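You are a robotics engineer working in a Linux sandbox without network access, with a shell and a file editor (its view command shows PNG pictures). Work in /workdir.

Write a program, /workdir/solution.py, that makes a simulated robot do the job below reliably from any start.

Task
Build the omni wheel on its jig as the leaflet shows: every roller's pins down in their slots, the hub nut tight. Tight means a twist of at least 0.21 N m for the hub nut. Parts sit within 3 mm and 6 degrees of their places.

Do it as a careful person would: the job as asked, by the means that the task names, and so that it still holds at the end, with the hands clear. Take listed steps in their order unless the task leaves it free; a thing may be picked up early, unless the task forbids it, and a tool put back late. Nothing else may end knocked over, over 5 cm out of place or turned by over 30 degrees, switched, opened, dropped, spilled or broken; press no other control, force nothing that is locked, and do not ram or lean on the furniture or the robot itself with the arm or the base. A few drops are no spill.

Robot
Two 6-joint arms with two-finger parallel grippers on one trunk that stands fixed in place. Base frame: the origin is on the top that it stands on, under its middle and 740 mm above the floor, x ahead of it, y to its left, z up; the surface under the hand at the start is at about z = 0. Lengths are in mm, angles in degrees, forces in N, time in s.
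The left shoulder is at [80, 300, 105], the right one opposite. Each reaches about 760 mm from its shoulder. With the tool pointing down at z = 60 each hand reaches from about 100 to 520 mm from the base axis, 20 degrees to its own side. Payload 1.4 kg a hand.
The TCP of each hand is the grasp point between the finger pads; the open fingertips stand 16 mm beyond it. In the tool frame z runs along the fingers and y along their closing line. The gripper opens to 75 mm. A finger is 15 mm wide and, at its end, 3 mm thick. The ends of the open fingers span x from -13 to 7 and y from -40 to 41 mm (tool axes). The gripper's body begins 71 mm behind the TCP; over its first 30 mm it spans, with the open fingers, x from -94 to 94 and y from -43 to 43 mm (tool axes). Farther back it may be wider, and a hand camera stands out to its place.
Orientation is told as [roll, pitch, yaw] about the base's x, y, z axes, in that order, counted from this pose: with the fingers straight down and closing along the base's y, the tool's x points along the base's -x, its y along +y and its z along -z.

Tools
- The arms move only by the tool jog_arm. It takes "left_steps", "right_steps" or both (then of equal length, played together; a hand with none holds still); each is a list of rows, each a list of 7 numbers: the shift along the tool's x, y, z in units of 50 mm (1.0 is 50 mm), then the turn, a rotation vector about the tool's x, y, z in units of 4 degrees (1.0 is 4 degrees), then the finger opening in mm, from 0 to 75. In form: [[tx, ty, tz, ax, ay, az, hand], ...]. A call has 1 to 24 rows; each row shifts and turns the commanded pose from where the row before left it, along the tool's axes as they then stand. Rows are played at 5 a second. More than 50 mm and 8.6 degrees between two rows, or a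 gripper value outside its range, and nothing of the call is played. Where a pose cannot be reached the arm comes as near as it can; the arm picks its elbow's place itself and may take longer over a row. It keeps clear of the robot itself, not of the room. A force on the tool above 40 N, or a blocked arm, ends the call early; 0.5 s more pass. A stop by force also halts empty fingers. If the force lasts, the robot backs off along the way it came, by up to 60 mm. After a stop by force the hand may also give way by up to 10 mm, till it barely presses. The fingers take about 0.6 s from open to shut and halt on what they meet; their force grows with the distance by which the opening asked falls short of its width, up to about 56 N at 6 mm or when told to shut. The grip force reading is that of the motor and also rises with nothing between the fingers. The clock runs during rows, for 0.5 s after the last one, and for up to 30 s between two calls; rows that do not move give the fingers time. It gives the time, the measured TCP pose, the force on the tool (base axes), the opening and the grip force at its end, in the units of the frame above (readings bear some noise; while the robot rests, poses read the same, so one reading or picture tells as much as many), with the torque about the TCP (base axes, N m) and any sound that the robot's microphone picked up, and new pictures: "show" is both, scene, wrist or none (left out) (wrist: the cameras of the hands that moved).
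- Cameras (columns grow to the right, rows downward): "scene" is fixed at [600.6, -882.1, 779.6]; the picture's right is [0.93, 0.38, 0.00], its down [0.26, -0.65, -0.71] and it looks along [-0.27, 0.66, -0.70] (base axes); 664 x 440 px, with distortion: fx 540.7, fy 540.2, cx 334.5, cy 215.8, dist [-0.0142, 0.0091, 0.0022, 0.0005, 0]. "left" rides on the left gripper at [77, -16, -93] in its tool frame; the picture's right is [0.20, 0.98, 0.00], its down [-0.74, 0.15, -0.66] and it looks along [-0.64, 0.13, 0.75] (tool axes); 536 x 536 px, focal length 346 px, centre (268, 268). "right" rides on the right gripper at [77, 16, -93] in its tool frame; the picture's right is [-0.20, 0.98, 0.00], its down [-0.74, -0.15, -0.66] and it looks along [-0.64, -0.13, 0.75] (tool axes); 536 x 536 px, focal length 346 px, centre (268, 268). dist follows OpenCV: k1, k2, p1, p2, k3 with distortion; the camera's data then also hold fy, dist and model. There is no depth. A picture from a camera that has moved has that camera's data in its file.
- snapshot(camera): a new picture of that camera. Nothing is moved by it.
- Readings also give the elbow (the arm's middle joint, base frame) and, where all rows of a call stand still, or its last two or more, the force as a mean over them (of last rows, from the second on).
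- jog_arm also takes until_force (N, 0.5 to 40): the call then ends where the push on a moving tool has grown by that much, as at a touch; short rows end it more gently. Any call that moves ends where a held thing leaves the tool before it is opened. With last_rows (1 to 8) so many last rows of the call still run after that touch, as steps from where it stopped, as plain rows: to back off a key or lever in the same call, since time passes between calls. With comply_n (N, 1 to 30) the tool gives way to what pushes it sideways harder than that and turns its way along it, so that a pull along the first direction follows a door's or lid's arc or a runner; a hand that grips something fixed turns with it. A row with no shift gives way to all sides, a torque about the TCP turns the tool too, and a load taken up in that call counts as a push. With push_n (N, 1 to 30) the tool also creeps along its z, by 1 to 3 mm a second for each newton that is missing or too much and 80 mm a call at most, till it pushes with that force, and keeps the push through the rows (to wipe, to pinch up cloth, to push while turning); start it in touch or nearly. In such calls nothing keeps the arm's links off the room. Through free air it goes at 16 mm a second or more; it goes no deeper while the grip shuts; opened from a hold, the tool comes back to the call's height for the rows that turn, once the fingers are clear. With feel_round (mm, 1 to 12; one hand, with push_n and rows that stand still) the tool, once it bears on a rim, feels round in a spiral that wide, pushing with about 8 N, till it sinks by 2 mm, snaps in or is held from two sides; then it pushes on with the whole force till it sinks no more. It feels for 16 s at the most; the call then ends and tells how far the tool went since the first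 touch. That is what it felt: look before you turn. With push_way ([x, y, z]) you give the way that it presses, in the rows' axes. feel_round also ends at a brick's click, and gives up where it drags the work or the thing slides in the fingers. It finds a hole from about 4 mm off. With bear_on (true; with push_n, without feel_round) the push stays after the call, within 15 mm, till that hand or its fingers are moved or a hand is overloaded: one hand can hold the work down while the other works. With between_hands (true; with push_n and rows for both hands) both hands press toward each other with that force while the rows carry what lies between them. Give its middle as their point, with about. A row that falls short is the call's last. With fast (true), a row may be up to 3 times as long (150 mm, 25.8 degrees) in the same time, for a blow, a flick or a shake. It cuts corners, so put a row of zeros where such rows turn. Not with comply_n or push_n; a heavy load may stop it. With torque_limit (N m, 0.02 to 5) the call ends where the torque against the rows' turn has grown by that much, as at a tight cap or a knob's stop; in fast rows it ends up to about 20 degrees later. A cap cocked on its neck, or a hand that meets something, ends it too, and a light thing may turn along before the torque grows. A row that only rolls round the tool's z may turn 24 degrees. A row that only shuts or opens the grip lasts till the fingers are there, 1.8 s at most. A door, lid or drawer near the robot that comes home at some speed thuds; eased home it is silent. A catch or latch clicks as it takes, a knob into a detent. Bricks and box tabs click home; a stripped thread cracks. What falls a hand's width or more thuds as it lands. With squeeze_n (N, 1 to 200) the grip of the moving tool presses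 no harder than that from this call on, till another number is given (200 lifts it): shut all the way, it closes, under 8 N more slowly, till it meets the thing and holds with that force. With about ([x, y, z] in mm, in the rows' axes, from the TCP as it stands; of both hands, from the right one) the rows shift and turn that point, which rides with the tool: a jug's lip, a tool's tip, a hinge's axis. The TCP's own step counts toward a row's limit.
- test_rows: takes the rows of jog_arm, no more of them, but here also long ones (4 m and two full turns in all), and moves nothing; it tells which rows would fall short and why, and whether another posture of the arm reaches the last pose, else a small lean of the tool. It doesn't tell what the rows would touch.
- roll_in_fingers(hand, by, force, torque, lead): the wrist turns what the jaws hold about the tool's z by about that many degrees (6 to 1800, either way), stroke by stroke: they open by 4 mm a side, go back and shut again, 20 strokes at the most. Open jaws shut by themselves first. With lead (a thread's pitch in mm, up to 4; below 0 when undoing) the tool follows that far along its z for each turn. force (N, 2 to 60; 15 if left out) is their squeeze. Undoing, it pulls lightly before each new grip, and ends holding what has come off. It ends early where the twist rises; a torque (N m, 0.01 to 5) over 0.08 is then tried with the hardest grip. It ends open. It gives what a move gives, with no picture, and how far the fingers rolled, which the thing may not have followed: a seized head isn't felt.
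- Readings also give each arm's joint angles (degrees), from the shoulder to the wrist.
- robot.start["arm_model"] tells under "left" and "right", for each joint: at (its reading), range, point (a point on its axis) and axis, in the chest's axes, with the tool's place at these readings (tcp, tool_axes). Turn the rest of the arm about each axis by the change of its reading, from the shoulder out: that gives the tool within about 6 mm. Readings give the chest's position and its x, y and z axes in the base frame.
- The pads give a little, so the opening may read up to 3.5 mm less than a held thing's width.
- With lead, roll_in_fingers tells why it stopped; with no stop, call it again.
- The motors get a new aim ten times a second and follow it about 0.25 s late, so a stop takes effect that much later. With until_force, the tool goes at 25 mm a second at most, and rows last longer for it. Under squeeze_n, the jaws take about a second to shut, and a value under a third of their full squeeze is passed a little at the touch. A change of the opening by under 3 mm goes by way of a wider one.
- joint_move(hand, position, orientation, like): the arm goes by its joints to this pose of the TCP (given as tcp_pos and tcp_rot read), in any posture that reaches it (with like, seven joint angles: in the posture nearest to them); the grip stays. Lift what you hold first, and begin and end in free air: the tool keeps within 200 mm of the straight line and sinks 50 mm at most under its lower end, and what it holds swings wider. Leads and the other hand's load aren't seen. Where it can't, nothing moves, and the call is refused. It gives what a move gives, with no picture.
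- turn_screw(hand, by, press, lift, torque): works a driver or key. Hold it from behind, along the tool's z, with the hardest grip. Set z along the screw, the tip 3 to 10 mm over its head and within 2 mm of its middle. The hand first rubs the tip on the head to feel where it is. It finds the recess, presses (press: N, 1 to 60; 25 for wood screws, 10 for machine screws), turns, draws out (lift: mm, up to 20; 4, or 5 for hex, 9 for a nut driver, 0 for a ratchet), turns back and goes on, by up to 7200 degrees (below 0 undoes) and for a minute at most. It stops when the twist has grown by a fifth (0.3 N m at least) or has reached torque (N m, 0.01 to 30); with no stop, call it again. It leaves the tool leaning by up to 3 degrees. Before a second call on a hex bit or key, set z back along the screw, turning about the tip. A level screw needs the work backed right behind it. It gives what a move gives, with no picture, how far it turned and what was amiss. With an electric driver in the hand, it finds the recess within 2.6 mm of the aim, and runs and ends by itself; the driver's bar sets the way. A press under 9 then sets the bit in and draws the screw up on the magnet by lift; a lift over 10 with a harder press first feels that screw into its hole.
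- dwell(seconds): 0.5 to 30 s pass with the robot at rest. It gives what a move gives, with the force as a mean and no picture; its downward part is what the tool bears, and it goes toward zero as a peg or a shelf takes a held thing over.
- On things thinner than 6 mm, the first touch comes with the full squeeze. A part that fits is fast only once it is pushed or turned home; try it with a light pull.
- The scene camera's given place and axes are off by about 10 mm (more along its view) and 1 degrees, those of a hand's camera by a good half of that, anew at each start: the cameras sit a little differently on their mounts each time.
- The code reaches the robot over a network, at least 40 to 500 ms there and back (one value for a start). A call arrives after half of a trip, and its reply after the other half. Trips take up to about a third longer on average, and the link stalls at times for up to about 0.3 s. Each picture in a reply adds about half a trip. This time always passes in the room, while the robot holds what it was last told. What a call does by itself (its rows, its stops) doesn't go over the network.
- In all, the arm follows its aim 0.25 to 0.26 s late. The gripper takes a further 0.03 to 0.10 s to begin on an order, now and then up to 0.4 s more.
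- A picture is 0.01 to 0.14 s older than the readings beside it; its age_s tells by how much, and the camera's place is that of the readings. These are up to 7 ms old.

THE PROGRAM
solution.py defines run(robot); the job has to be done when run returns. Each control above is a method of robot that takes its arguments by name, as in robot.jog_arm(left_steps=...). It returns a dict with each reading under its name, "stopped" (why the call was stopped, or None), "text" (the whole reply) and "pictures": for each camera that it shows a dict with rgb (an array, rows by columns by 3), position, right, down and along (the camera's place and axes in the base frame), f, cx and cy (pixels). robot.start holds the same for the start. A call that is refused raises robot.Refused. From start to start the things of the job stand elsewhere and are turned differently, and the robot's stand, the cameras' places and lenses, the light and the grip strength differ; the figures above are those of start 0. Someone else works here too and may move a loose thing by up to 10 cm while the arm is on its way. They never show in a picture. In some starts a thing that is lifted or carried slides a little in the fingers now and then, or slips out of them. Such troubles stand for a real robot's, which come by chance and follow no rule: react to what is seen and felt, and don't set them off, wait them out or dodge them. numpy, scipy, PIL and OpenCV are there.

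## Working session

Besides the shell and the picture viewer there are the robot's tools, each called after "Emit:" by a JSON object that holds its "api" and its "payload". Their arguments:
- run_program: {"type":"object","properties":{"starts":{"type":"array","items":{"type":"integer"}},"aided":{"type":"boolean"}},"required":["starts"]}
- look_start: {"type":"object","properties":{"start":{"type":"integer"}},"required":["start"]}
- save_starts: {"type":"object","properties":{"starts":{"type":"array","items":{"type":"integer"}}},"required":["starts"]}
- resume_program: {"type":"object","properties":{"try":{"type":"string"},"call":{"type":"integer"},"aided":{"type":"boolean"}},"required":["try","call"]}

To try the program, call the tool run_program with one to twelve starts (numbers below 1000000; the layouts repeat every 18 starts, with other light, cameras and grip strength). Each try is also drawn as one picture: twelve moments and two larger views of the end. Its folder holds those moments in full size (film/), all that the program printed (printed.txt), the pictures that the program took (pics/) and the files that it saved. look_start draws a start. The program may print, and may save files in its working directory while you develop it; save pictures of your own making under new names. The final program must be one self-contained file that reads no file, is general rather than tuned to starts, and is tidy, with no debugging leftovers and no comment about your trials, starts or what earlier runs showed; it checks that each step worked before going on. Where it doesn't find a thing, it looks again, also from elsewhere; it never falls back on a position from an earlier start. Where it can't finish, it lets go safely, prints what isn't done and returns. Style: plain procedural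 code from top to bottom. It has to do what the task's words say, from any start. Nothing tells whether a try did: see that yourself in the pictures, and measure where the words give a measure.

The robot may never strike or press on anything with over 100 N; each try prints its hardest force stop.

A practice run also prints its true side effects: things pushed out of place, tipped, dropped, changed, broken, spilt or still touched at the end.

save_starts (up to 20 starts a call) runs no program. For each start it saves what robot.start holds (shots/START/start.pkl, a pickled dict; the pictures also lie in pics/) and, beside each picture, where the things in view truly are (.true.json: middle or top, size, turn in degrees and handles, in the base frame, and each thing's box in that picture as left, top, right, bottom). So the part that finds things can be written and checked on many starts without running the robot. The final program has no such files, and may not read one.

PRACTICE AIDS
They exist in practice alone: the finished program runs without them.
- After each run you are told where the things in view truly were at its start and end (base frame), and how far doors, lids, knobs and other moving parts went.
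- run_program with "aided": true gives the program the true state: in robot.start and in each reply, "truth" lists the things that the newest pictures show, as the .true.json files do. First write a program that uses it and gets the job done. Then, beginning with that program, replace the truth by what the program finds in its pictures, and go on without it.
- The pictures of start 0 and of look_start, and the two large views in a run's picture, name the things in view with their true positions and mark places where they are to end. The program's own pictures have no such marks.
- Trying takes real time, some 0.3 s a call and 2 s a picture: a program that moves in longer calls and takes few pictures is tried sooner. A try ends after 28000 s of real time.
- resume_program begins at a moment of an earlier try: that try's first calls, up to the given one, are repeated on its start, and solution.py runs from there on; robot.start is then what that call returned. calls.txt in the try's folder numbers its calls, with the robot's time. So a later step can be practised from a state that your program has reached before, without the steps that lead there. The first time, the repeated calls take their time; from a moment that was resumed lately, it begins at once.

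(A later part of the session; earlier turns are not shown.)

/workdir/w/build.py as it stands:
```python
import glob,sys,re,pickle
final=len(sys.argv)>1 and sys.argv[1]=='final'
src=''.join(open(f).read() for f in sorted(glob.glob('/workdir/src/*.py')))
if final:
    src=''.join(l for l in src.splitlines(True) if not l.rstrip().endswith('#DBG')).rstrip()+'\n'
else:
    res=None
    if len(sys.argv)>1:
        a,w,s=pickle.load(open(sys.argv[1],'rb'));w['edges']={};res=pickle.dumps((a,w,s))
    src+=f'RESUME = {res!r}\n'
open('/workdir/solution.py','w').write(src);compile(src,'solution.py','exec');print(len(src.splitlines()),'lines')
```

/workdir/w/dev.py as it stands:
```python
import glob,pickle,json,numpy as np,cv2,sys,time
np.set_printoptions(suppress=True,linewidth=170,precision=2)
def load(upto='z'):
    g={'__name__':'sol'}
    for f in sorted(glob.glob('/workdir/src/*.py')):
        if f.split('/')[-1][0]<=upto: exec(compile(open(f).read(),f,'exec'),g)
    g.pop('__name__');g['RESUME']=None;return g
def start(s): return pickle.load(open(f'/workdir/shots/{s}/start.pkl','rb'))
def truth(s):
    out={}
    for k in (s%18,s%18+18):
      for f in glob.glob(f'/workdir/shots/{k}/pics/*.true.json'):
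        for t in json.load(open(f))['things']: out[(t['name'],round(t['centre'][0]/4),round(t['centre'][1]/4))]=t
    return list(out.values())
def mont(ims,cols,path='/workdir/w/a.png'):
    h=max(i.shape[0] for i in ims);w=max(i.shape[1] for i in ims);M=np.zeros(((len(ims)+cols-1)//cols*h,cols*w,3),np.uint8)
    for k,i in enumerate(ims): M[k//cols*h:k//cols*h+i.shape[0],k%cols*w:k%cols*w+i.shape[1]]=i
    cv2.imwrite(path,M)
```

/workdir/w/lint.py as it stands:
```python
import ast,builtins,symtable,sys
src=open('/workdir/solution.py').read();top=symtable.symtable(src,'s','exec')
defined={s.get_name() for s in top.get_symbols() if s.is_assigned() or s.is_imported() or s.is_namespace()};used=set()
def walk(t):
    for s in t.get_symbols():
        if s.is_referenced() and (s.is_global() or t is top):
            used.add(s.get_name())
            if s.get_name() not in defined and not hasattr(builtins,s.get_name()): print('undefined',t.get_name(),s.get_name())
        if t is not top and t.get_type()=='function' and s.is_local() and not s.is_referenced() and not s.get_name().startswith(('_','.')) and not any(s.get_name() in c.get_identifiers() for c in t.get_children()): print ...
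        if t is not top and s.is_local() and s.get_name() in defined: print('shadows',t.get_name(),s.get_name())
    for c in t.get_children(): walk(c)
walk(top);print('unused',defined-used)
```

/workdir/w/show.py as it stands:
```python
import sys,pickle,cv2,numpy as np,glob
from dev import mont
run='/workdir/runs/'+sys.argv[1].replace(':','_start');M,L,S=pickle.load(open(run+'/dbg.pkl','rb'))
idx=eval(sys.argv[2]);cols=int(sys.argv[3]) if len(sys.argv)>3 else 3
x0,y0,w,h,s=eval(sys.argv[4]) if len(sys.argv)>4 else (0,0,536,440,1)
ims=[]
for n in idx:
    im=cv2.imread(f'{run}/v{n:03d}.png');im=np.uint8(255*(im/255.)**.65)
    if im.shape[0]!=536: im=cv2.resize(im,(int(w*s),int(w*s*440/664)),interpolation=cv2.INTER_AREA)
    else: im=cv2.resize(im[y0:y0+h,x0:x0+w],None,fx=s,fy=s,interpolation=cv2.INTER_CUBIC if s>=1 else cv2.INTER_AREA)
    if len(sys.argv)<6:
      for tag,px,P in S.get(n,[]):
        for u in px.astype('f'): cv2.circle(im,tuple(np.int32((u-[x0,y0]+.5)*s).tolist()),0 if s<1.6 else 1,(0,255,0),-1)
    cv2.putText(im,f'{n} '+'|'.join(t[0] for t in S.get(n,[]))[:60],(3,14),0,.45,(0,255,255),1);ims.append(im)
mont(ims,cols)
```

```bash
cd /workdir/w; python3 show.py 044:130 "[71,72,73,74,75,76]" 3 "(0,0,536,440,0.8)"; sed -n 128,142p ../runs/044_start130/log.txt | cut -c1-170; cat > t1.py <<'E'
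import pickle,numpy as np
np.set_printoptions(precision=1,suppress=True,linewidth=200)
M,L,S=pickle.load(open('/workdir/runs/044_start130/dbg.pkl','rb'))
for m in M:
    if m[0]=='left' and abs(m[3][0]+8)<2 and abs(m[3][1]-53)<4 and abs(m[3][5]-16)<5: print(m[1],'goal',m[3],'got',m[4])
print([ (l[3]['left']['offset'],l[3]['left']['shift']) for l in L if l[0]==72])
E
python3 t1.py
```

```text
 346.1 c179 p72 take middle [ 2.3  2.6  0.1  0.4  1.0 -0.2] at [533.4 235.3   0.9] [ 0.0 -0.0  1.0]
 353.4 c183 p72 take settled [ 1.0 -0.4  4.0 -1.5  0.5 -0.1] [-7.7 52.9 44.9 72.9  4.3 15.7]
 355.7 c184 p72 take: not held 0.10
 355.7 c184 p72 SHUN left [-7.6 53.0 44.2 73.2  4.4 15.7]
 359.7 c186 p72 CHECKPOINT middle cpu 47
 359.7 c186 p72 travel left [-14.0  34.0  61.0  77.0  -1.0 102.0] 1
 363.7 c188 p73 PLAN middle 2.68 [530.1 225.2   0.9] 0
 363.7 c188 p73 travel left [ -8.0  52.0  37.0  85.0  -8.0 -56.0] 1
 371.1 c191 p74 take middle [ -3.8  -1.0 -46.8   0.8  -0.1   0.2] at [529.5 224.1   0.8] [ 0.0 -0.0  1.0]
 373.8 c193 p75 take middle [-1.0 -2.1 -9.9  0.0  0.1  0.1] at [529.0 223.5   0.7] [ 0.0 -0.0  1.0]
 379.4 c196 p75 take settled [-0.2  0.5  1.4  0.8  1.4 -0.1] [ -8.0  53.1  45.0  77.7  -8.9 -55.8]
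 383.1 c199 p76 held 24.10 [-0.3 -0.9 -1.7 -1.7 -0.8  0.0]
 383.1 c199 p76 travel left [-31.0  27.0  61.0  83.0  -2.0  -3.0] 3
 388.2 c200 p76  line up 65.00 [0.0 0.0 0.0 0.0 0.0 0.0]
 388.2 c201 p77    miss [ 0.8  2.8 63.9  0.2  0.1  0.7] held [ 7.5 -0.9 41.9] wheel [382.1 111.3  -0.6   0.0   0.4   8.9] [-1.4  1.1 -1.1] 24.10
[-7.8 49.  52.5 67.4  3.  13.8] goal [-7.8 49.  52.5 67.1  4.  13.8] got [-7.7 48.8 52.6 67.   3.8 13.8]
[(array([ 0. , -0. ,  0. ,  2.6, -0.1,  1.9]), array([10.9, -2. , -2.7]))]
```

View /workdir/w/a.png

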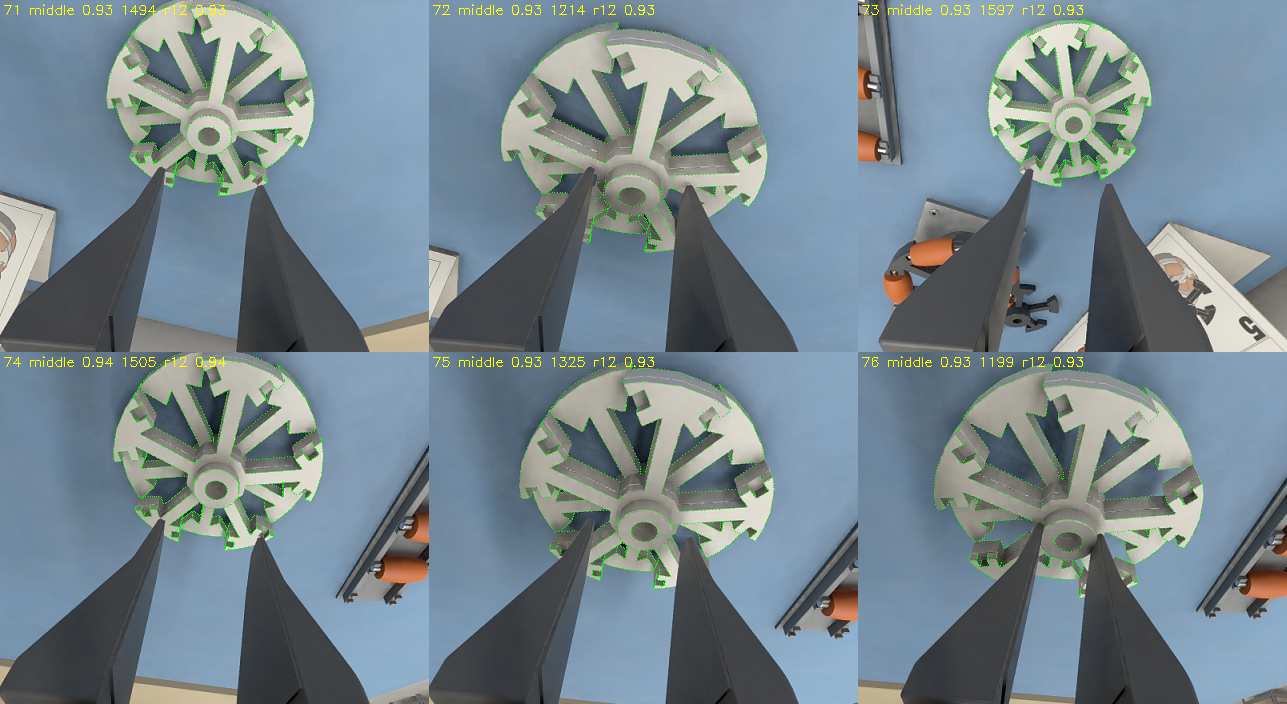

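```bash
cd /workdir/w; cat > t1.py <<'E'
import pickle,numpy as np
np.set_printoptions(precision=1,suppress=True,linewidth=200)
M,L,S=pickle.load(open('/workdir/runs/044_start130/dbg.pkl','rb'))
k=[i for i,m in enumerate(M) if m[0]=='left' and abs(m[3][0]+8)<2 and abs(m[3][1]-49)<1 and abs(m[3][5]-13.8)<.2][0]
for m in M[k-5:k+7]: print(m[0],m[1],'goal',m[3],'err',m[4]-m[3])
E
python3 t1.py
```

```text
left [-38.8  13.6 102.2  63.3   0.8  76.3] goal [-38.8  15.  102.2  63.2   0.6  76.3] err [-0.1 -0.1 -0.1  0.1  0.1 -0. ]
left [-38.9  14.8 102.1  63.4   0.8  76.3] goal [-38.8  14.   96.6  69.6   0.8  76.4] err [-0.1 -0.1 -0.  -0.2 -0.  -0.2]
left [-38.9  13.9  96.6  69.4   0.8  76.2] goal [-41.1   7.8  89.7  72.   -1.4  95.2] err [ 0.1  0.4  0.1 -0.4  0.2 -0.2]
left [-41.    8.2  89.8  71.6  -1.2  95. ] goal [-14.3  31.   64.8  73.7  -0.7 100.2] err [-0.6  0.4  0.8 -0.7 -0.1 -0.4]
left [-14.9  31.4  65.6  73.   -0.8  99.8] goal [-7.5 48.2 43.1 76.5  2.9 14. ] err [-0.1  0.  -0.7  0.4 -0.1  0.3]
left [-7.6 48.2 42.5 76.9  2.8 14.3] goal [-8.  48.2 51.9 67.7  2.8 13.7] err [ 0.2  0.8  0.6 -0.2  0.1  0.1]
left [-7.8 49.  52.5 67.4  3.  13.8] goal [-7.8 49.  52.5 67.1  4.  13.8] err [ 0.1 -0.2  0.2 -0.  -0.2  0. ]
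left [-7.7 48.8 52.6 67.   3.8 13.8] goal [-7.7 48.8 52.6 67.   4.2 13.8] err [ 0.1  0.  -0.  -0.2 -0.  -0. ]
left [-7.6 48.8 52.6 66.7  4.2 13.8] goal [-7.6 48.8 52.6 67.   4.5 13.9] err [-0.  -0.   0.1  0.1 -0.  -0.1]
left [-7.6 48.8 52.7 67.1  4.5 13.8] goal [-7.6 48.8 52.7 66.9  4.5 13.9] err [-0.1 -0.  -0.9  0.6 -0.1  0. ]
left [-7.6 48.8 51.4 67.7  4.5 13.9] goal [-7.3 48.2 46.1 73.5  4.6 14.2] err [-0.1 -0.4 -0.2  0.3  0.1 -0.2]
left [-7.4 47.8 45.9 73.8  4.6 13.9] goal [-13.9  30.7  65.1  73.6  -0.7 100.2] err [ 0.  -0.2 -0.   0.1  0.4 -0.1]
```

```bash
cd /workdir; cat src/c_see.py
```

```text
# ---------------------------------------------------------------- pictures

def colour_gain(picture):
    """Gains that give the bench top its usual blue in this camera's pictures."""
    rgb = picture['rgb'].astype(np.float32)
    blue = (rgb[..., 2] - rgb[..., 0]) / (rgb.sum(2) + 30)
    return np.float32([78, 100, 125]) / np.median(rgb[blue > 0.6 * np.percentile(blue, 92)], 0)


def camera_pose(picture):
    pose = shift(*picture['position'])
    pose[:3, :3] = Rotation.from_matrix(np.c_[picture['right'], picture['down'], picture['along']]).as_matrix()
    return pose


def make_view(picture, gain, pose, hand=None):
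    """A picture with its camera and with maps of the colours that matter, each from 0 to 1."""
    rgb = cv2.GaussianBlur(picture['rgb'].astype(np.float32) * gain, (0, 0), 0.6)
    red, green, blue = cv2.split(rgb)
    total = red + green + blue + 15
    bench = np.clip(((blue - red) / total - 0.04) / 0.06, 0, 1)
    orange = np.clip(((red - green) / total - 0.12) / 0.1, 0, 1) * (red - green > 1.25 * (green - blue))
    brass = np.clip(((green - blue) / total - 0.08) / 0.08, 0, 1) * (red - green < 1.25 * (green - blue)) * (red > green)
    shade = total / np.median(total[bench > 0.9]) if (bench > 0.9).mean() > 0.05 else total / 330
    return {'pose': pose, 'hand': hand, 'size': np.array(red.shape[::-1]),
            'focal': np.array([picture['f'], picture.get('fy', picture['f'])]),
            'middle': np.array([picture['cx'], picture['cy']]) - 0.5, 'dist': picture.get('dist', np.zeros(5)),
            'tones': 255 * (rgb / 255) ** 0.7, 'warmth': red - blue, 'bench': bench, 'orange': orange, 'brass': brass,
            'dark': np.clip((0.75 - shade) / 0.2, 0, 1) * (1 - brass),
            'light': np.clip((shade - 0.8) / 0.3, 0, 1) * (1 - bench) * (1 - orange),
            'hidden': np.zeros(red.shape, np.uint8)}


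def project(view, points):
    """Pixels of points in the base frame; far outside for those that the camera does not face."""
    local = (points - view['pose'][:3, 3]) @ view['pose'][:3, :3]
    x, y = np.moveaxis(local[..., :2] / np.maximum(local[..., 2:], 1), -1, 0)
    k1, k2, p1, p2, k3 = view['dist']
    r2 = np.minimum(x * x + y * y, 1.5)
    radial = 1 + r2 * (k1 + r2 * (k2 + r2 * k3))
    bent = np.stack([x * radial + 2 * p1 * x * y + p2 * (r2 + 2 * x * x),
                     y * radial + 2 * p2 * x * y + p1 * (r2 + 2 * y * y)], -1)
    return np.where(local[..., 2:] > 5, np.clip(bent * view['focal'] + view['middle'], -3000, 3000), -3000)


def ray_to(view, pixel, z):
    """The point at this height that a pixel shows."""
    (fx, fy), (cx, cy) = view['focal'], view['middle']
    flat = cv2.undistortPoints(np.array([[pixel]], float), np.array([[fx, 0, cx], [0, fy, cy], [0, 0, 1]]),
                               np.array(view['dist'], float))[0, 0]
    ray, eye = view['pose'][:3, :3] @ [*flat, 1], view['pose'][:3, 3]
    return eye + ray * (z - eye[2]) / min(ray[2], -1e-3)


def sample(image, pixels, outside=0.0):
    pixels = np.atleast_3d(pixels) if pixels.ndim == 3 else pixels[None]
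    return cv2.remap(image, np.float32(pixels), None, cv2.INTER_LINEAR, borderValue=outside)


def in_sight(view, points, border=4):
    """Which points lie in the picture and not behind the robot."""
    pixels = project(view, points)
    inside = ((pixels > border) & (pixels < view['size'] - 1 - border)).all(-1)
    if len(points):
        in_front = carry(inverse(view['tool']), points)[:, 0] > 8.5 if view['hand'] else False
        inside &= in_front | (sample(view['hidden'], pixels)[0] == 0)
    return inside


def behind(eye, points, solids):
    """Which points are inside one of these solids, or hidden from the eye by one."""
    reach = np.linalg.norm(eye - points, axis=1, keepdims=True)
    rays = points[:, None] + unit(eye - points)[:, None] * np.minimum(np.arange(0, 500, 12.0), reach - 30)[..., None]
    return distances(rays, np.zeros(rays.shape[1]), solids)[:, 1:].min(1) < 4


def scene_view(picture):
    """The view of the fixed camera with the robot masked."""
    view = make_view(picture, WORLD['gain'], WORLD['scene_fix'] @ camera_pose(picture))
    balls = [(shift(13, 0, 98) @ turn(1, -18.9) @ [0, 0, z, 1], 22) for z in range(0, 500, 20)]
    balls += [((8, 0, 25), 50), ((10, 0, 70), 35), ((-115, 0, 630), 75)]
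    for hand in HANDS:
        balls += list(zip(*arm_spheres(hand, posture_now(hand)))) + [((*BASE[hand], z), 50) for z in (30, 90, 150)]
        balls += [(point, 8) for point in carry(tool_now(hand), finger_points(ARM[hand]['opening']))]
    for centre, radius in balls:
        centre = np.array(centre[:3], float)
        size = max(radius + 4, 14) * view['focal'][0] / max((centre - view['pose'][:3, 3]) @ view['pose'][:3, 2], 100)
        cv2.circle(view['hidden'], tuple(np.int32(project(view, centre[None])[0]).tolist()), int(size + 1), 1, -1)
    return view


# ---------------------------------------------------------------- fitting outlines

def edge_offsets(image, pixels, normals, span):
    """How far along each normal the nearest strong edge lies, and where there is one.

    In a picture of one channel only edges count at which it falls along the normal.
    """
    steps = np.arange(-span - 1, span + 1.01, 0.5)
    tangents = normals[:, ::-1] * [-1, 1]
    profile = sum(cv2.remap(image, np.float32((pixels + k * tangents)[:, None] + normals[:, None] * steps[:, None]),
                            None, cv2.INTER_CUBIC, borderMode=cv2.BORDER_REPLICATE) for k in (-1, 0, 1)) / 3
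    change = profile[:, :-2] - profile[:, 2:]
    slope = np.linalg.norm(change, axis=2) if image.ndim == 3 else np.maximum(change, 0)
    peak = (slope[:, 1:-1] >= slope[:, 2:]) & (slope[:, 1:-1] > slope[:, :-2])
    best = np.argmax(peak * np.sqrt(slope[:, 1:-1]) * np.exp(-(steps[2:-2] / span) ** 2), 1)
    rows = np.arange(len(pixels))
    a, b, c = (slope[rows, best + k] for k in range(3))
    return steps[2:-2][best] + 0.25 * (a - c) / np.minimum(a - 2 * b + c, -1e-6), peak[rows, best] & (b > 5)


def drawn(view, pose, outline):
    """The outline's points that can be seen: in its own frame, as pixels, and their normals in the picture."""
    points, tangents = outline(pose)
    seen = in_sight(view, carry(pose, points))
    points, tangents = points[seen], tangents[seen]
    pixels = project(view, carry(pose, points))
    onward = project(view, carry(pose, points + 0.2 * tangents)) - pixels
    return points, pixels, unit(onward[:, ::-1] * [1, -1])


def fit(view, image, outline, guess, sigma, spans, start=None):
    """Moves a pose till its outline lies on the picture's edges.

    sigma tells how far it may stray from the guess (mm, degrees). Returns the pose and the
    share of the outline that found its edge.
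    """
    pose, share = guess if start is None else start, 0.0
    for span in spans:
        points, pixels, normals = drawn(view, pose, outline)
        if len(points) < 12:
            return pose, 0.0
        offsets, found = edge_offsets(image, pixels, normals, span)
        targets, scale = pixels + normals * offsets[:, None], max(0.35, span / 5)
        for _ in range(4):
            trials = np.array([pose] + [pose @ from_step(0.05 * e) for e in np.eye(6)])
            misses = ((project(view, carry(trials, points)) - targets) * normals).sum(-1)
            miss, jacobian = misses[0], (misses[1:] - misses[0]) / 0.05
            weight = found / (scale ** 2 + miss ** 2) * min(1, 60 / len(points))
            pull = to_step(inverse(guess) @ pose) / np.square(sigma)
            pose = pose @ from_step(-np.linalg.solve((jacobian * weight) @ jacobian.T + np.diag(1 / np.square(sigma)),
                                                     (jacobian * weight) @ miss + pull))
        share = np.mean(found & (np.abs(miss) < 0.9))
    return pose, share


def slide(view, outline, pose, reach, yaws=(0,)):
    """Shifts a pose across the picture, by up to so many pixels, to where most edges run its way."""
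    dx, dy = (cv2.Sobel(view['tones'], -1, *order) / 8 for order in ((1, 0), (0, 1)))
    maps = np.array([cv2.GaussianBlur(np.minimum(np.linalg.norm(dx * np.cos(a) + dy * np.sin(a), axis=2), 10), (0, 0), 1.5)
                     for a in np.arange(6, dtype=np.float32) * np.pi / 6])
    maps = np.pad(maps - maps.mean(0), ((0, 0), (reach, reach), (reach, reach)))
    eye, best = view['pose'][:3, 3], (-np.inf, pose)
    for yaw, farther in zip(*grid(yaws, (-0.03, 0, 0.03) if reach > 12 else (0,))):
        trial = shift(*farther * (pose[:3, 3] - eye)) @ pose @ turn(2, yaw)
        points, pixels, normals = drawn(view, trial, outline)
        if len(points) < 12:
            continue
        kinds = np.round(np.arctan2(normals[:, 1], normals[:, 0]) / np.pi * 6).astype(int) % 6
        marks = list(zip(kinds, np.round(pixels).astype(int)))[::len(points) // 250 + 1]
        score = sum(maps[k, y:y + 2 * reach + 1, x:x + 2 * reach + 1] for k, (x, y) in marks) / len(marks)
        if score.max() > best[0]:
            offset = np.array(np.unravel_index(score.argmax(), score.shape))[::-1] - reach
            depth = (carry(trial, points).mean(0) - eye) @ view['pose'][:3, 2]
            best = score.max(), shift(*view['pose'][:3, :2] @ (offset * depth / view['focal'])) @ trial
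    return best[1]


def shape_edges(kind):
    """Points and tangents along the fixed edges of a shape, and a bitmap of each of its prisms."""
    if kind not in WORLD['edges']:
        lines, bitmaps = [], []
        for corners, z0, z1, shown in SHAPES[kind]:
            after = np.roll(corners, -1, 0)
            sharp = np.maximum(np.hypot(*corners.T), np.hypot(*after.T)) > (20 if 'u' in shown or len(corners) > 48 else 0)
            for letters, z in (('b', z0), ('th', z1)):
                if set(letters) & set(shown):
                    lines += list(zip(at_height(corners[sharp], z), at_height(after[sharp], z)))
            if 'u' in shown:
                bend = (unit(after - corners) * unit(corners - np.roll(corners, 1, 0))).sum(1) < 0.8
                lines += list(zip(at_height(corners[bend & sharp], z0), at_height(corners[bend & sharp], z1)))
            bitmap = cv2.fillPoly(np.zeros((640, 640), np.uint8), [np.int32(corners * 5 + 320.5)], 1)
            bitmaps.append((cv2.erode(bitmap, np.ones((3, 3), np.uint8)), z0, z1))
        points = [np.linspace(a, b, int(np.linalg.norm(b - a) / 1.8) + 3)[1:-1] for a, b in lines]
        tangents = [np.tile(unit(b - a), (len(p), 1)) for (a, b), p in zip(lines, points)]
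        WORLD['edges'][kind] = np.vstack(points), np.vstack(tangents), bitmaps
    return WORLD['edges'][kind]


def unhidden(kind, points, eye):
    """Which points the eye sees past the shape; all in the shape's frame."""
    seen, rays = np.ones(len(points), bool), eye - points
    for bitmap, z0, z1 in shape_edges(kind)[2]:
        if z1 > z0:
            part = (np.linspace(z0 + 0.15, z1 - 0.15, int(min(z1 - z0, 12)) + 3)[:, None] - points[:, 2]) / rays[:, 2]
            cell = np.clip((points[:, :2] + part[..., None] * rays[:, :2]) * 5 + 320.5, 0, 639).astype(int)
            seen &= ~((part > 0.001) & (bitmap[cell[..., 1], cell[..., 0]] > 0)).any(0)
    return seen


def shape_outline(view, kind, screens=()):
    """Gives for a pose the edges of a plate or the nut that neither it, rollers nor the screens hide."""
    covered = cv2.dilate(view['orange'], np.ones((7, 7), np.uint8))

    def outline(pose):
        eye = (inverse(pose) @ view['pose'])[:3, 3]
        points, tangents, _ = shape_edges(kind)
        for corners, z0, z1, shown in SHAPES[kind]:
            if 's' in shown:
                radius = corners[0, 0]
                angle, side, z = np.arctan2(eye[1], eye[0]), *grid((-1, 1), np.arange(z0 + 1.5, z1 - 1, 1.5))
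                angle = angle + side * np.arccos(min(radius / np.hypot(*eye[:2]), 1))
                points = np.vstack([points, np.c_[radius * np.cos(angle), radius * np.sin(angle), z]])
                tangents = np.vstack([tangents, np.tile([0, 0, 1], (len(z), 1))])
        seen = unhidden(kind, points, eye)
        if kind not in ('nut', 'collar'):
            seen &= sample(covered, project(view, carry(pose, points)))[0] < 0.5
        for other, place in screens:
            seen &= unhidden(other, carry(inverse(place) @ pose, points), (inverse(place) @ view['pose'])[:3, 3])
        return points[seen], tangents[seen]
    return outline


def roller_outline(view, bare=False):
    """Gives for a pose the outline of a roller's barrel; of a bare one also the underside of its near end."""
    def outline(pose):
        eye = (inverse(pose) @ view['pose'])[:3, 3]
        x = np.linspace(1.5 - BARREL_HALF, BARREL_HALF - 1.5, 22)
        slope = -2 * (BARREL - BARREL_END) * x / BARREL_HALF ** 2
        radius, facing = BARREL + slope * x / 2, np.arctan2(eye[2], eye[1])
        width = np.arccos(np.clip((radius + slope * (eye[0] - x)) / np.hypot(*eye[1:]), -1, 1))
        curves = [np.c_[x, radius * np.cos(facing + s * width), radius * np.sin(facing + s * width)] for s in (-1, 1)]
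        for end, side in [(-1, 0), (1, 0)] + [(np.sign(eye[0]), np.pi)] * bool(bare and abs(eye[0]) > 2 * BARREL_HALF):
            arc = facing + side + np.linspace(-1.1, 1.1, 14)
            curves.append(np.c_[np.full(14, end * BARREL_HALF), BARREL_END * np.cos(arc), BARREL_END * np.sin(arc)])
        points, tangents = np.vstack(curves), np.vstack([np.gradient(c, axis=0) for c in curves])
        outward = np.sign((np.cross(tangents, eye - points) * points).sum(1))
        return points, -unit(tangents) * outward[:, None]
    return outline


# ---------------------------------------------------------------- the hand cameras

FINGER_EDGES = np.array([[[7.1, 2.7, 16], [7.2, 7.5, -11.7]], [[7.2, 7.5, -11.7], [7.4, 26.3, -57.3]],
                         [[-5.6, -0.3, 13.9], [-51.2, 2.3, -37.4]]])


def find_eye(view, tool, opening):
    """Where the hand's camera really sits in the tool's frame, from the fingers in its picture."""
    ends = np.vstack([(FINGER_EDGES + [0, opening / 2, 0]) * [1, side, 1] for side in (-1, 1)])
    eye = inverse(tool) @ view['pose']
    points = carry(inverse(eye), np.vstack([np.linspace(a, b, 26)[3:-3] for a, b in ends]))
    tangents = np.repeat(unit(ends[:, 1] - ends[:, 0]), 20, 0) @ eye[:3, :3]
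    dx, dy = (cv2.Sobel(view['tones'], -1, *order) / 8 for order in ((1, 0), (0, 1)))
    strength = cv2.GaussianBlur(np.minimum(np.sqrt((dx ** 2 + dy ** 2).sum(2)), 14), (0, 0), 2)
    steps, fits = np.arange(-16, 16.1, 1), []
    for depth in np.arange(-24, 25, 3):
        trials = view['pose'] @ shift(*grid(steps, steps), depth)
        start = trials[sample(strength, project(view, carry(trials, points))).mean(1).argmax()]
        fits.append(fit(view, view['tones'], lambda _: (points, tangents), view['pose'], [6, 6, 6, 0.4, 0.4, 0.4], (6, 4, 2, 2), start))
    pose, share = max(fits, key=lambda f: f[1])
    return eye @ inverse(pose) @ view['pose'], share


def hand_view(picture, hand):
    """The view of a hand's camera, placed by the arm's posture, with its gripper masked."""
    arm, tool = ARM[hand], tool_now(hand)
    view = make_view(picture, arm['gain'], tool @ arm['eye'], hand)
    view['tool'] = tool
    tip = [[7.3, -0.5, 17], [7.3, 3, 17], [-6, -0.5, 15], [-6, 3, 15]]
    knee = [[7.3, -0.5, -12], [7.3, 7.8, -12], [-29, -0.5, -12], [-29, 7.8, -12]]
    root = [[7.3, -0.5, -62], [7.3, 29, -62], [-72, 2, -62], [-72, 29, -62]]
    hulls = [(np.array(part) + [0, arm['opening'] / 2, 0]) * [1, side, 1] for part in (tip + knee, knee + root) for side in (-1, 1)]
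    hulls.append(np.stack(grid((-96, 12), (-60, 60), (-63, -90)), 1))
    for hull in hulls:
        cv2.fillConvexPoly(view['hidden'], cv2.convexHull(np.int32(project(view, carry(tool, hull)))), 1)
    view['hidden'] = cv2.dilate(view['hidden'], np.ones((5, 5), np.uint8))
    return view


# ---------------------------------------------------------------- searching the bench

def match(view, centre, reach, step, marks, yaws):
    """Best places for a pattern of marks (map, height, points, weight) near a centre: (score, pose)."""
    pad = int(max(np.hypot(*mark[2].T).max() for mark in marks) / step) + 2
    count = int(reach / step)
    x, y = np.meshgrid(*(c + np.arange(-count - pad, count + pad + 1) * step for c in centre[:2]))
    score = np.zeros((len(yaws), 2 * count + 1, 2 * count + 1), np.float32)
    for name, z, points, weight in marks:
        signed = (2 * view[name] - 1) * (view['hidden'] == 0)
        top = sample(np.float32(signed), project(view, np.dstack([x, y, np.full(x.shape, z)])))
        for k, yaw in enumerate(yaws):
            cells = np.round(points @ turn(2, yaw)[:2, :2].T / step).astype(int) + pad
            kernel = np.zeros((2 * pad + 1, 2 * pad + 1), np.float32)
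            np.add.at(kernel, (cells[:, 1], cells[:, 0]), weight / len(points))
            score[k] += cv2.matchTemplate(top, kernel, cv2.TM_CCORR)
    best, found = score.max(0) / sum(abs(mark[3]) for mark in marks), []
    for _ in range(5):
        row, column = np.unravel_index(best.argmax(), best.shape)
        place = shift(x[row + pad, column + pad], y[row + pad, column + pad], 0)
        found.append((best.max(), place @ turn(2, yaws[score[:, row, column].argmax()])))
        cv2.circle(best, (int(column), int(row)), int(50 / step), -1, -1)
    return found


def star_points():
    """Points on a plate's spokes, and points between them."""
    points = np.stack(grid(np.arange(-66, 67, 2), np.arange(-66, 67, 2)), 1)
    depth = np.array([cv2.pointPolygonTest(np.float32(star(False)), (x, y), True) for x, y in points])
    return points[depth > 1], points[(depth < -4) & (np.hypot(*points.T) < 62)]


def plate_marks(kind):
    spokes, between = star_points()
    if kind == 'hub':
        return [('dark', 52, spokes, 1), ('dark', 50, between, -0.7), ('bench', 8, ring(45, 40), -0.7),
                ('bench', 0, ring(88, 40), 0.3)]
    if kind == 'cover':
        return [('dark', 6, spokes, 1), ('bench', 4, between, 1)]
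    return [('light', 20, spokes, 1), ('light', 8, spokes @ turn(2, 36)[:2, :2], 0.5), ('bench', 10, ring(76, 40), 1)]


def find_on_top(view, kind, centre, z, reach):
    """Likely poses of the hub or a plate that lies at this height, over other parts."""
    colour, top = ('light', z + 20) if kind == 'middle' else ('dark', z + (52 if kind == 'hub' else 6))
    spokes, between = star_points()
    found = match(view, centre, reach, 2.0, [(colour, top, spokes, 1), (colour, top, between, -0.6)], np.arange(0, 72, 4))
    return [shift(0, 0, z) @ pose for score, pose in found[:2] if score > 0.25]


def on_bench(view, poses, z, solids):
    """Which of these places are in reach and in plain sight, in front of these solids."""
    points = at_height(np.array([pose[:2, 3] for pose in poses]), z)
    near = np.min([np.linalg.norm(points[:, :2] - BASE[hand], axis=1) for hand in HANDS], 0) < 860
    return near & in_sight(view, points) & ~behind(view['pose'][:3, 3], points, solids)


def find_plates(view, kind, centre, reach):
    """Likely places of the hub or a plate, the best first."""
    step = 2.0 if view['hand'] else 3.0
    found = match(view, centre, reach, step, plate_marks(kind), np.arange(0, 72, 6))
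    free = on_bench(view, [pose for _, pose in found], 50 if kind == 'hub' else 12, room_solids())
    return [(score, pose) for (score, pose), ok in zip(found, free) if ok and score > (0.35 if view['hand'] else 0.55)]


def patches(view, kind, z):
    """Places at this height of the patches that have the colour and about the size of a roller or the nut."""
    colour, area, most = (view['orange'], 700, 6) if kind == 'roller' else (view['brass'], 800, 2)
    mask = np.uint8(colour * view.get('unexplained', 1) > 0.5)
    mask = cv2.morphologyEx(mask, cv2.MORPH_CLOSE, np.ones((3, 3) if view['hand'] else (1, 1), np.uint8))
    _, _, stats, centres = cv2.connectedComponentsWithStats(mask, connectivity=4)
    found = []
    for pixels, centre in zip(stats[1:, cv2.CC_STAT_AREA], centres[1:]):
        point = ray_to(view, centre, z)
        depth = (point - view['pose'][:3, 3]) @ view['pose'][:3, 2]
        if pixels > 10 and 0.22 < pixels * (depth / view['focal'][0]) ** 2 / area < most:
            found.append(shift(*point))
    return found


def find_blobs(view, kind):
    """Places on the bench where a roller or the nut may lie."""
    z = IN_HOLDER if kind == 'roller' else 10
    found = [place for place in patches(view, kind, z)
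             if sample(view['bench'], project(view, at_height(ring(55, 24) + place[:2, 3], 0)), 0.5).mean() > 0.15]
    return [place for place, ok in zip(found, on_bench(view, found, z, leaflet_solids())) if ok] if found else []


def find_leaflet(view):
    """Pose of the leaflet, from its print and the blue bench top about it: the middle of its front edge, y pointing to the wall."""
    blur = (2 * int(view['focal'][0] / 110) + 1,) * 2
    view['print'] = np.clip(cv2.blur(view['orange'], blur) * 5, 0, 1)
    view['ink'] = np.clip(cv2.blur(1 - np.maximum(view['light'], view['bench']), blur) * 2, 0, 1)
    view['paper'] = cv2.dilate(view['light'], np.ones((3, 3), np.uint8))
    row, gutters = np.linspace(-195, 195, 27), [-198, -100, 0, 198]
    marks = [('bench', -25, row, 2), ('bench', -8, row, 2), ('bench', 8, row, -2), ('bench', 15, [-228, 228], 1),
             ('paper', 8, row, 1), ('paper', 115, row, 1), ('paper', 250, row[13:], 0.5),
             ('paper', 60, gutters, 0.7), ('paper', 175, gutters, 0.7), ('ink', 165, [-148, -50], 0.7),
             ('ink', 58, [-148, 48, 146], 1), ('print', 58, [48, 125, 170], 1.5), ('print', 170, [-50, 146], 1),
             ('print', 170, [-148, 48], -0.5), ('paper', 150, [-232, 232], -0.7), ('paper', 295, row, -0.5)]
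    marks = [(name, max(z, 0), np.c_[x, np.full(len(x), 0.51 * z if z > 0 else z)], weight) for name, z, x, weight in marks]
    x, y = grid(np.arange(-900, 901, 18), np.arange(-790, 430, 18))
    top = (np.abs(x) < 600) & (y > -540) & (y < np.where(np.abs(x) > 260, 150, -30))
    beyond = (np.abs(x) > 800) | (y < -680) | (y > np.where(np.abs(x) > 180, 300, 20))
    bench = [('bench', 0, np.c_[x, y][top], 30), ('bench', 0, np.c_[x, y][beyond], -30)]
    _, rough = match(view, (350, 0), 650, 9.0, marks + bench, np.arange(0, 360, 4))[0]
    return match(view, rough[:2, 3], 40, 3.0, marks, heading(rough) + np.arange(-8, 9))[0][1]
```

```bash
cd /workdir; python3 w/build.py final; python3 w/lint.py | tail -20; grep -n "DBG\|log(\|sketch\|checkpoint\|open(\|import \|print(" solution.py; awk '{ if (length($0) > 150) print FILENAME": "FNR": "length($0) }' solution.py
```

```text
2140 lines
shadows find_on_top z
shadows on_bench z
shadows patches z
shadows find_blobs z
shadows find_leaflet z
shadows rate_shape z
unused local or_propped view
unused local sweep_spots view
unused local sweep_spots reach
unused local misses face
shadows genexpr z
unused local list_strays kind
unused local check_rollers layer
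unused local transfer_costs but
unused local transfer_costs kind
shadows bare_spots radius
shadows plan_pull radius
unused local plan_strokes easy
unused local right_nut way
unused {'run'}
5:import cv2
6:import numpy as np
7:from scipy.optimize import least_squares, linear_sum_assignment
8:from scipy.sparse.csgraph import dijkstra
9:from scipy.spatial.transform import Rotation
2130:        print(f'The {hand} hand stays where it is: {trouble}.')
2135:        print(f'The wheel is built; the nut took a twist of {build(robot):.2f} N m.')
2138:        print(f"Not finished: {trouble}. Still to mount: {10 - len(WORLD.get('seated', []))} rollers and {plates}; the nut is not tight.")
```

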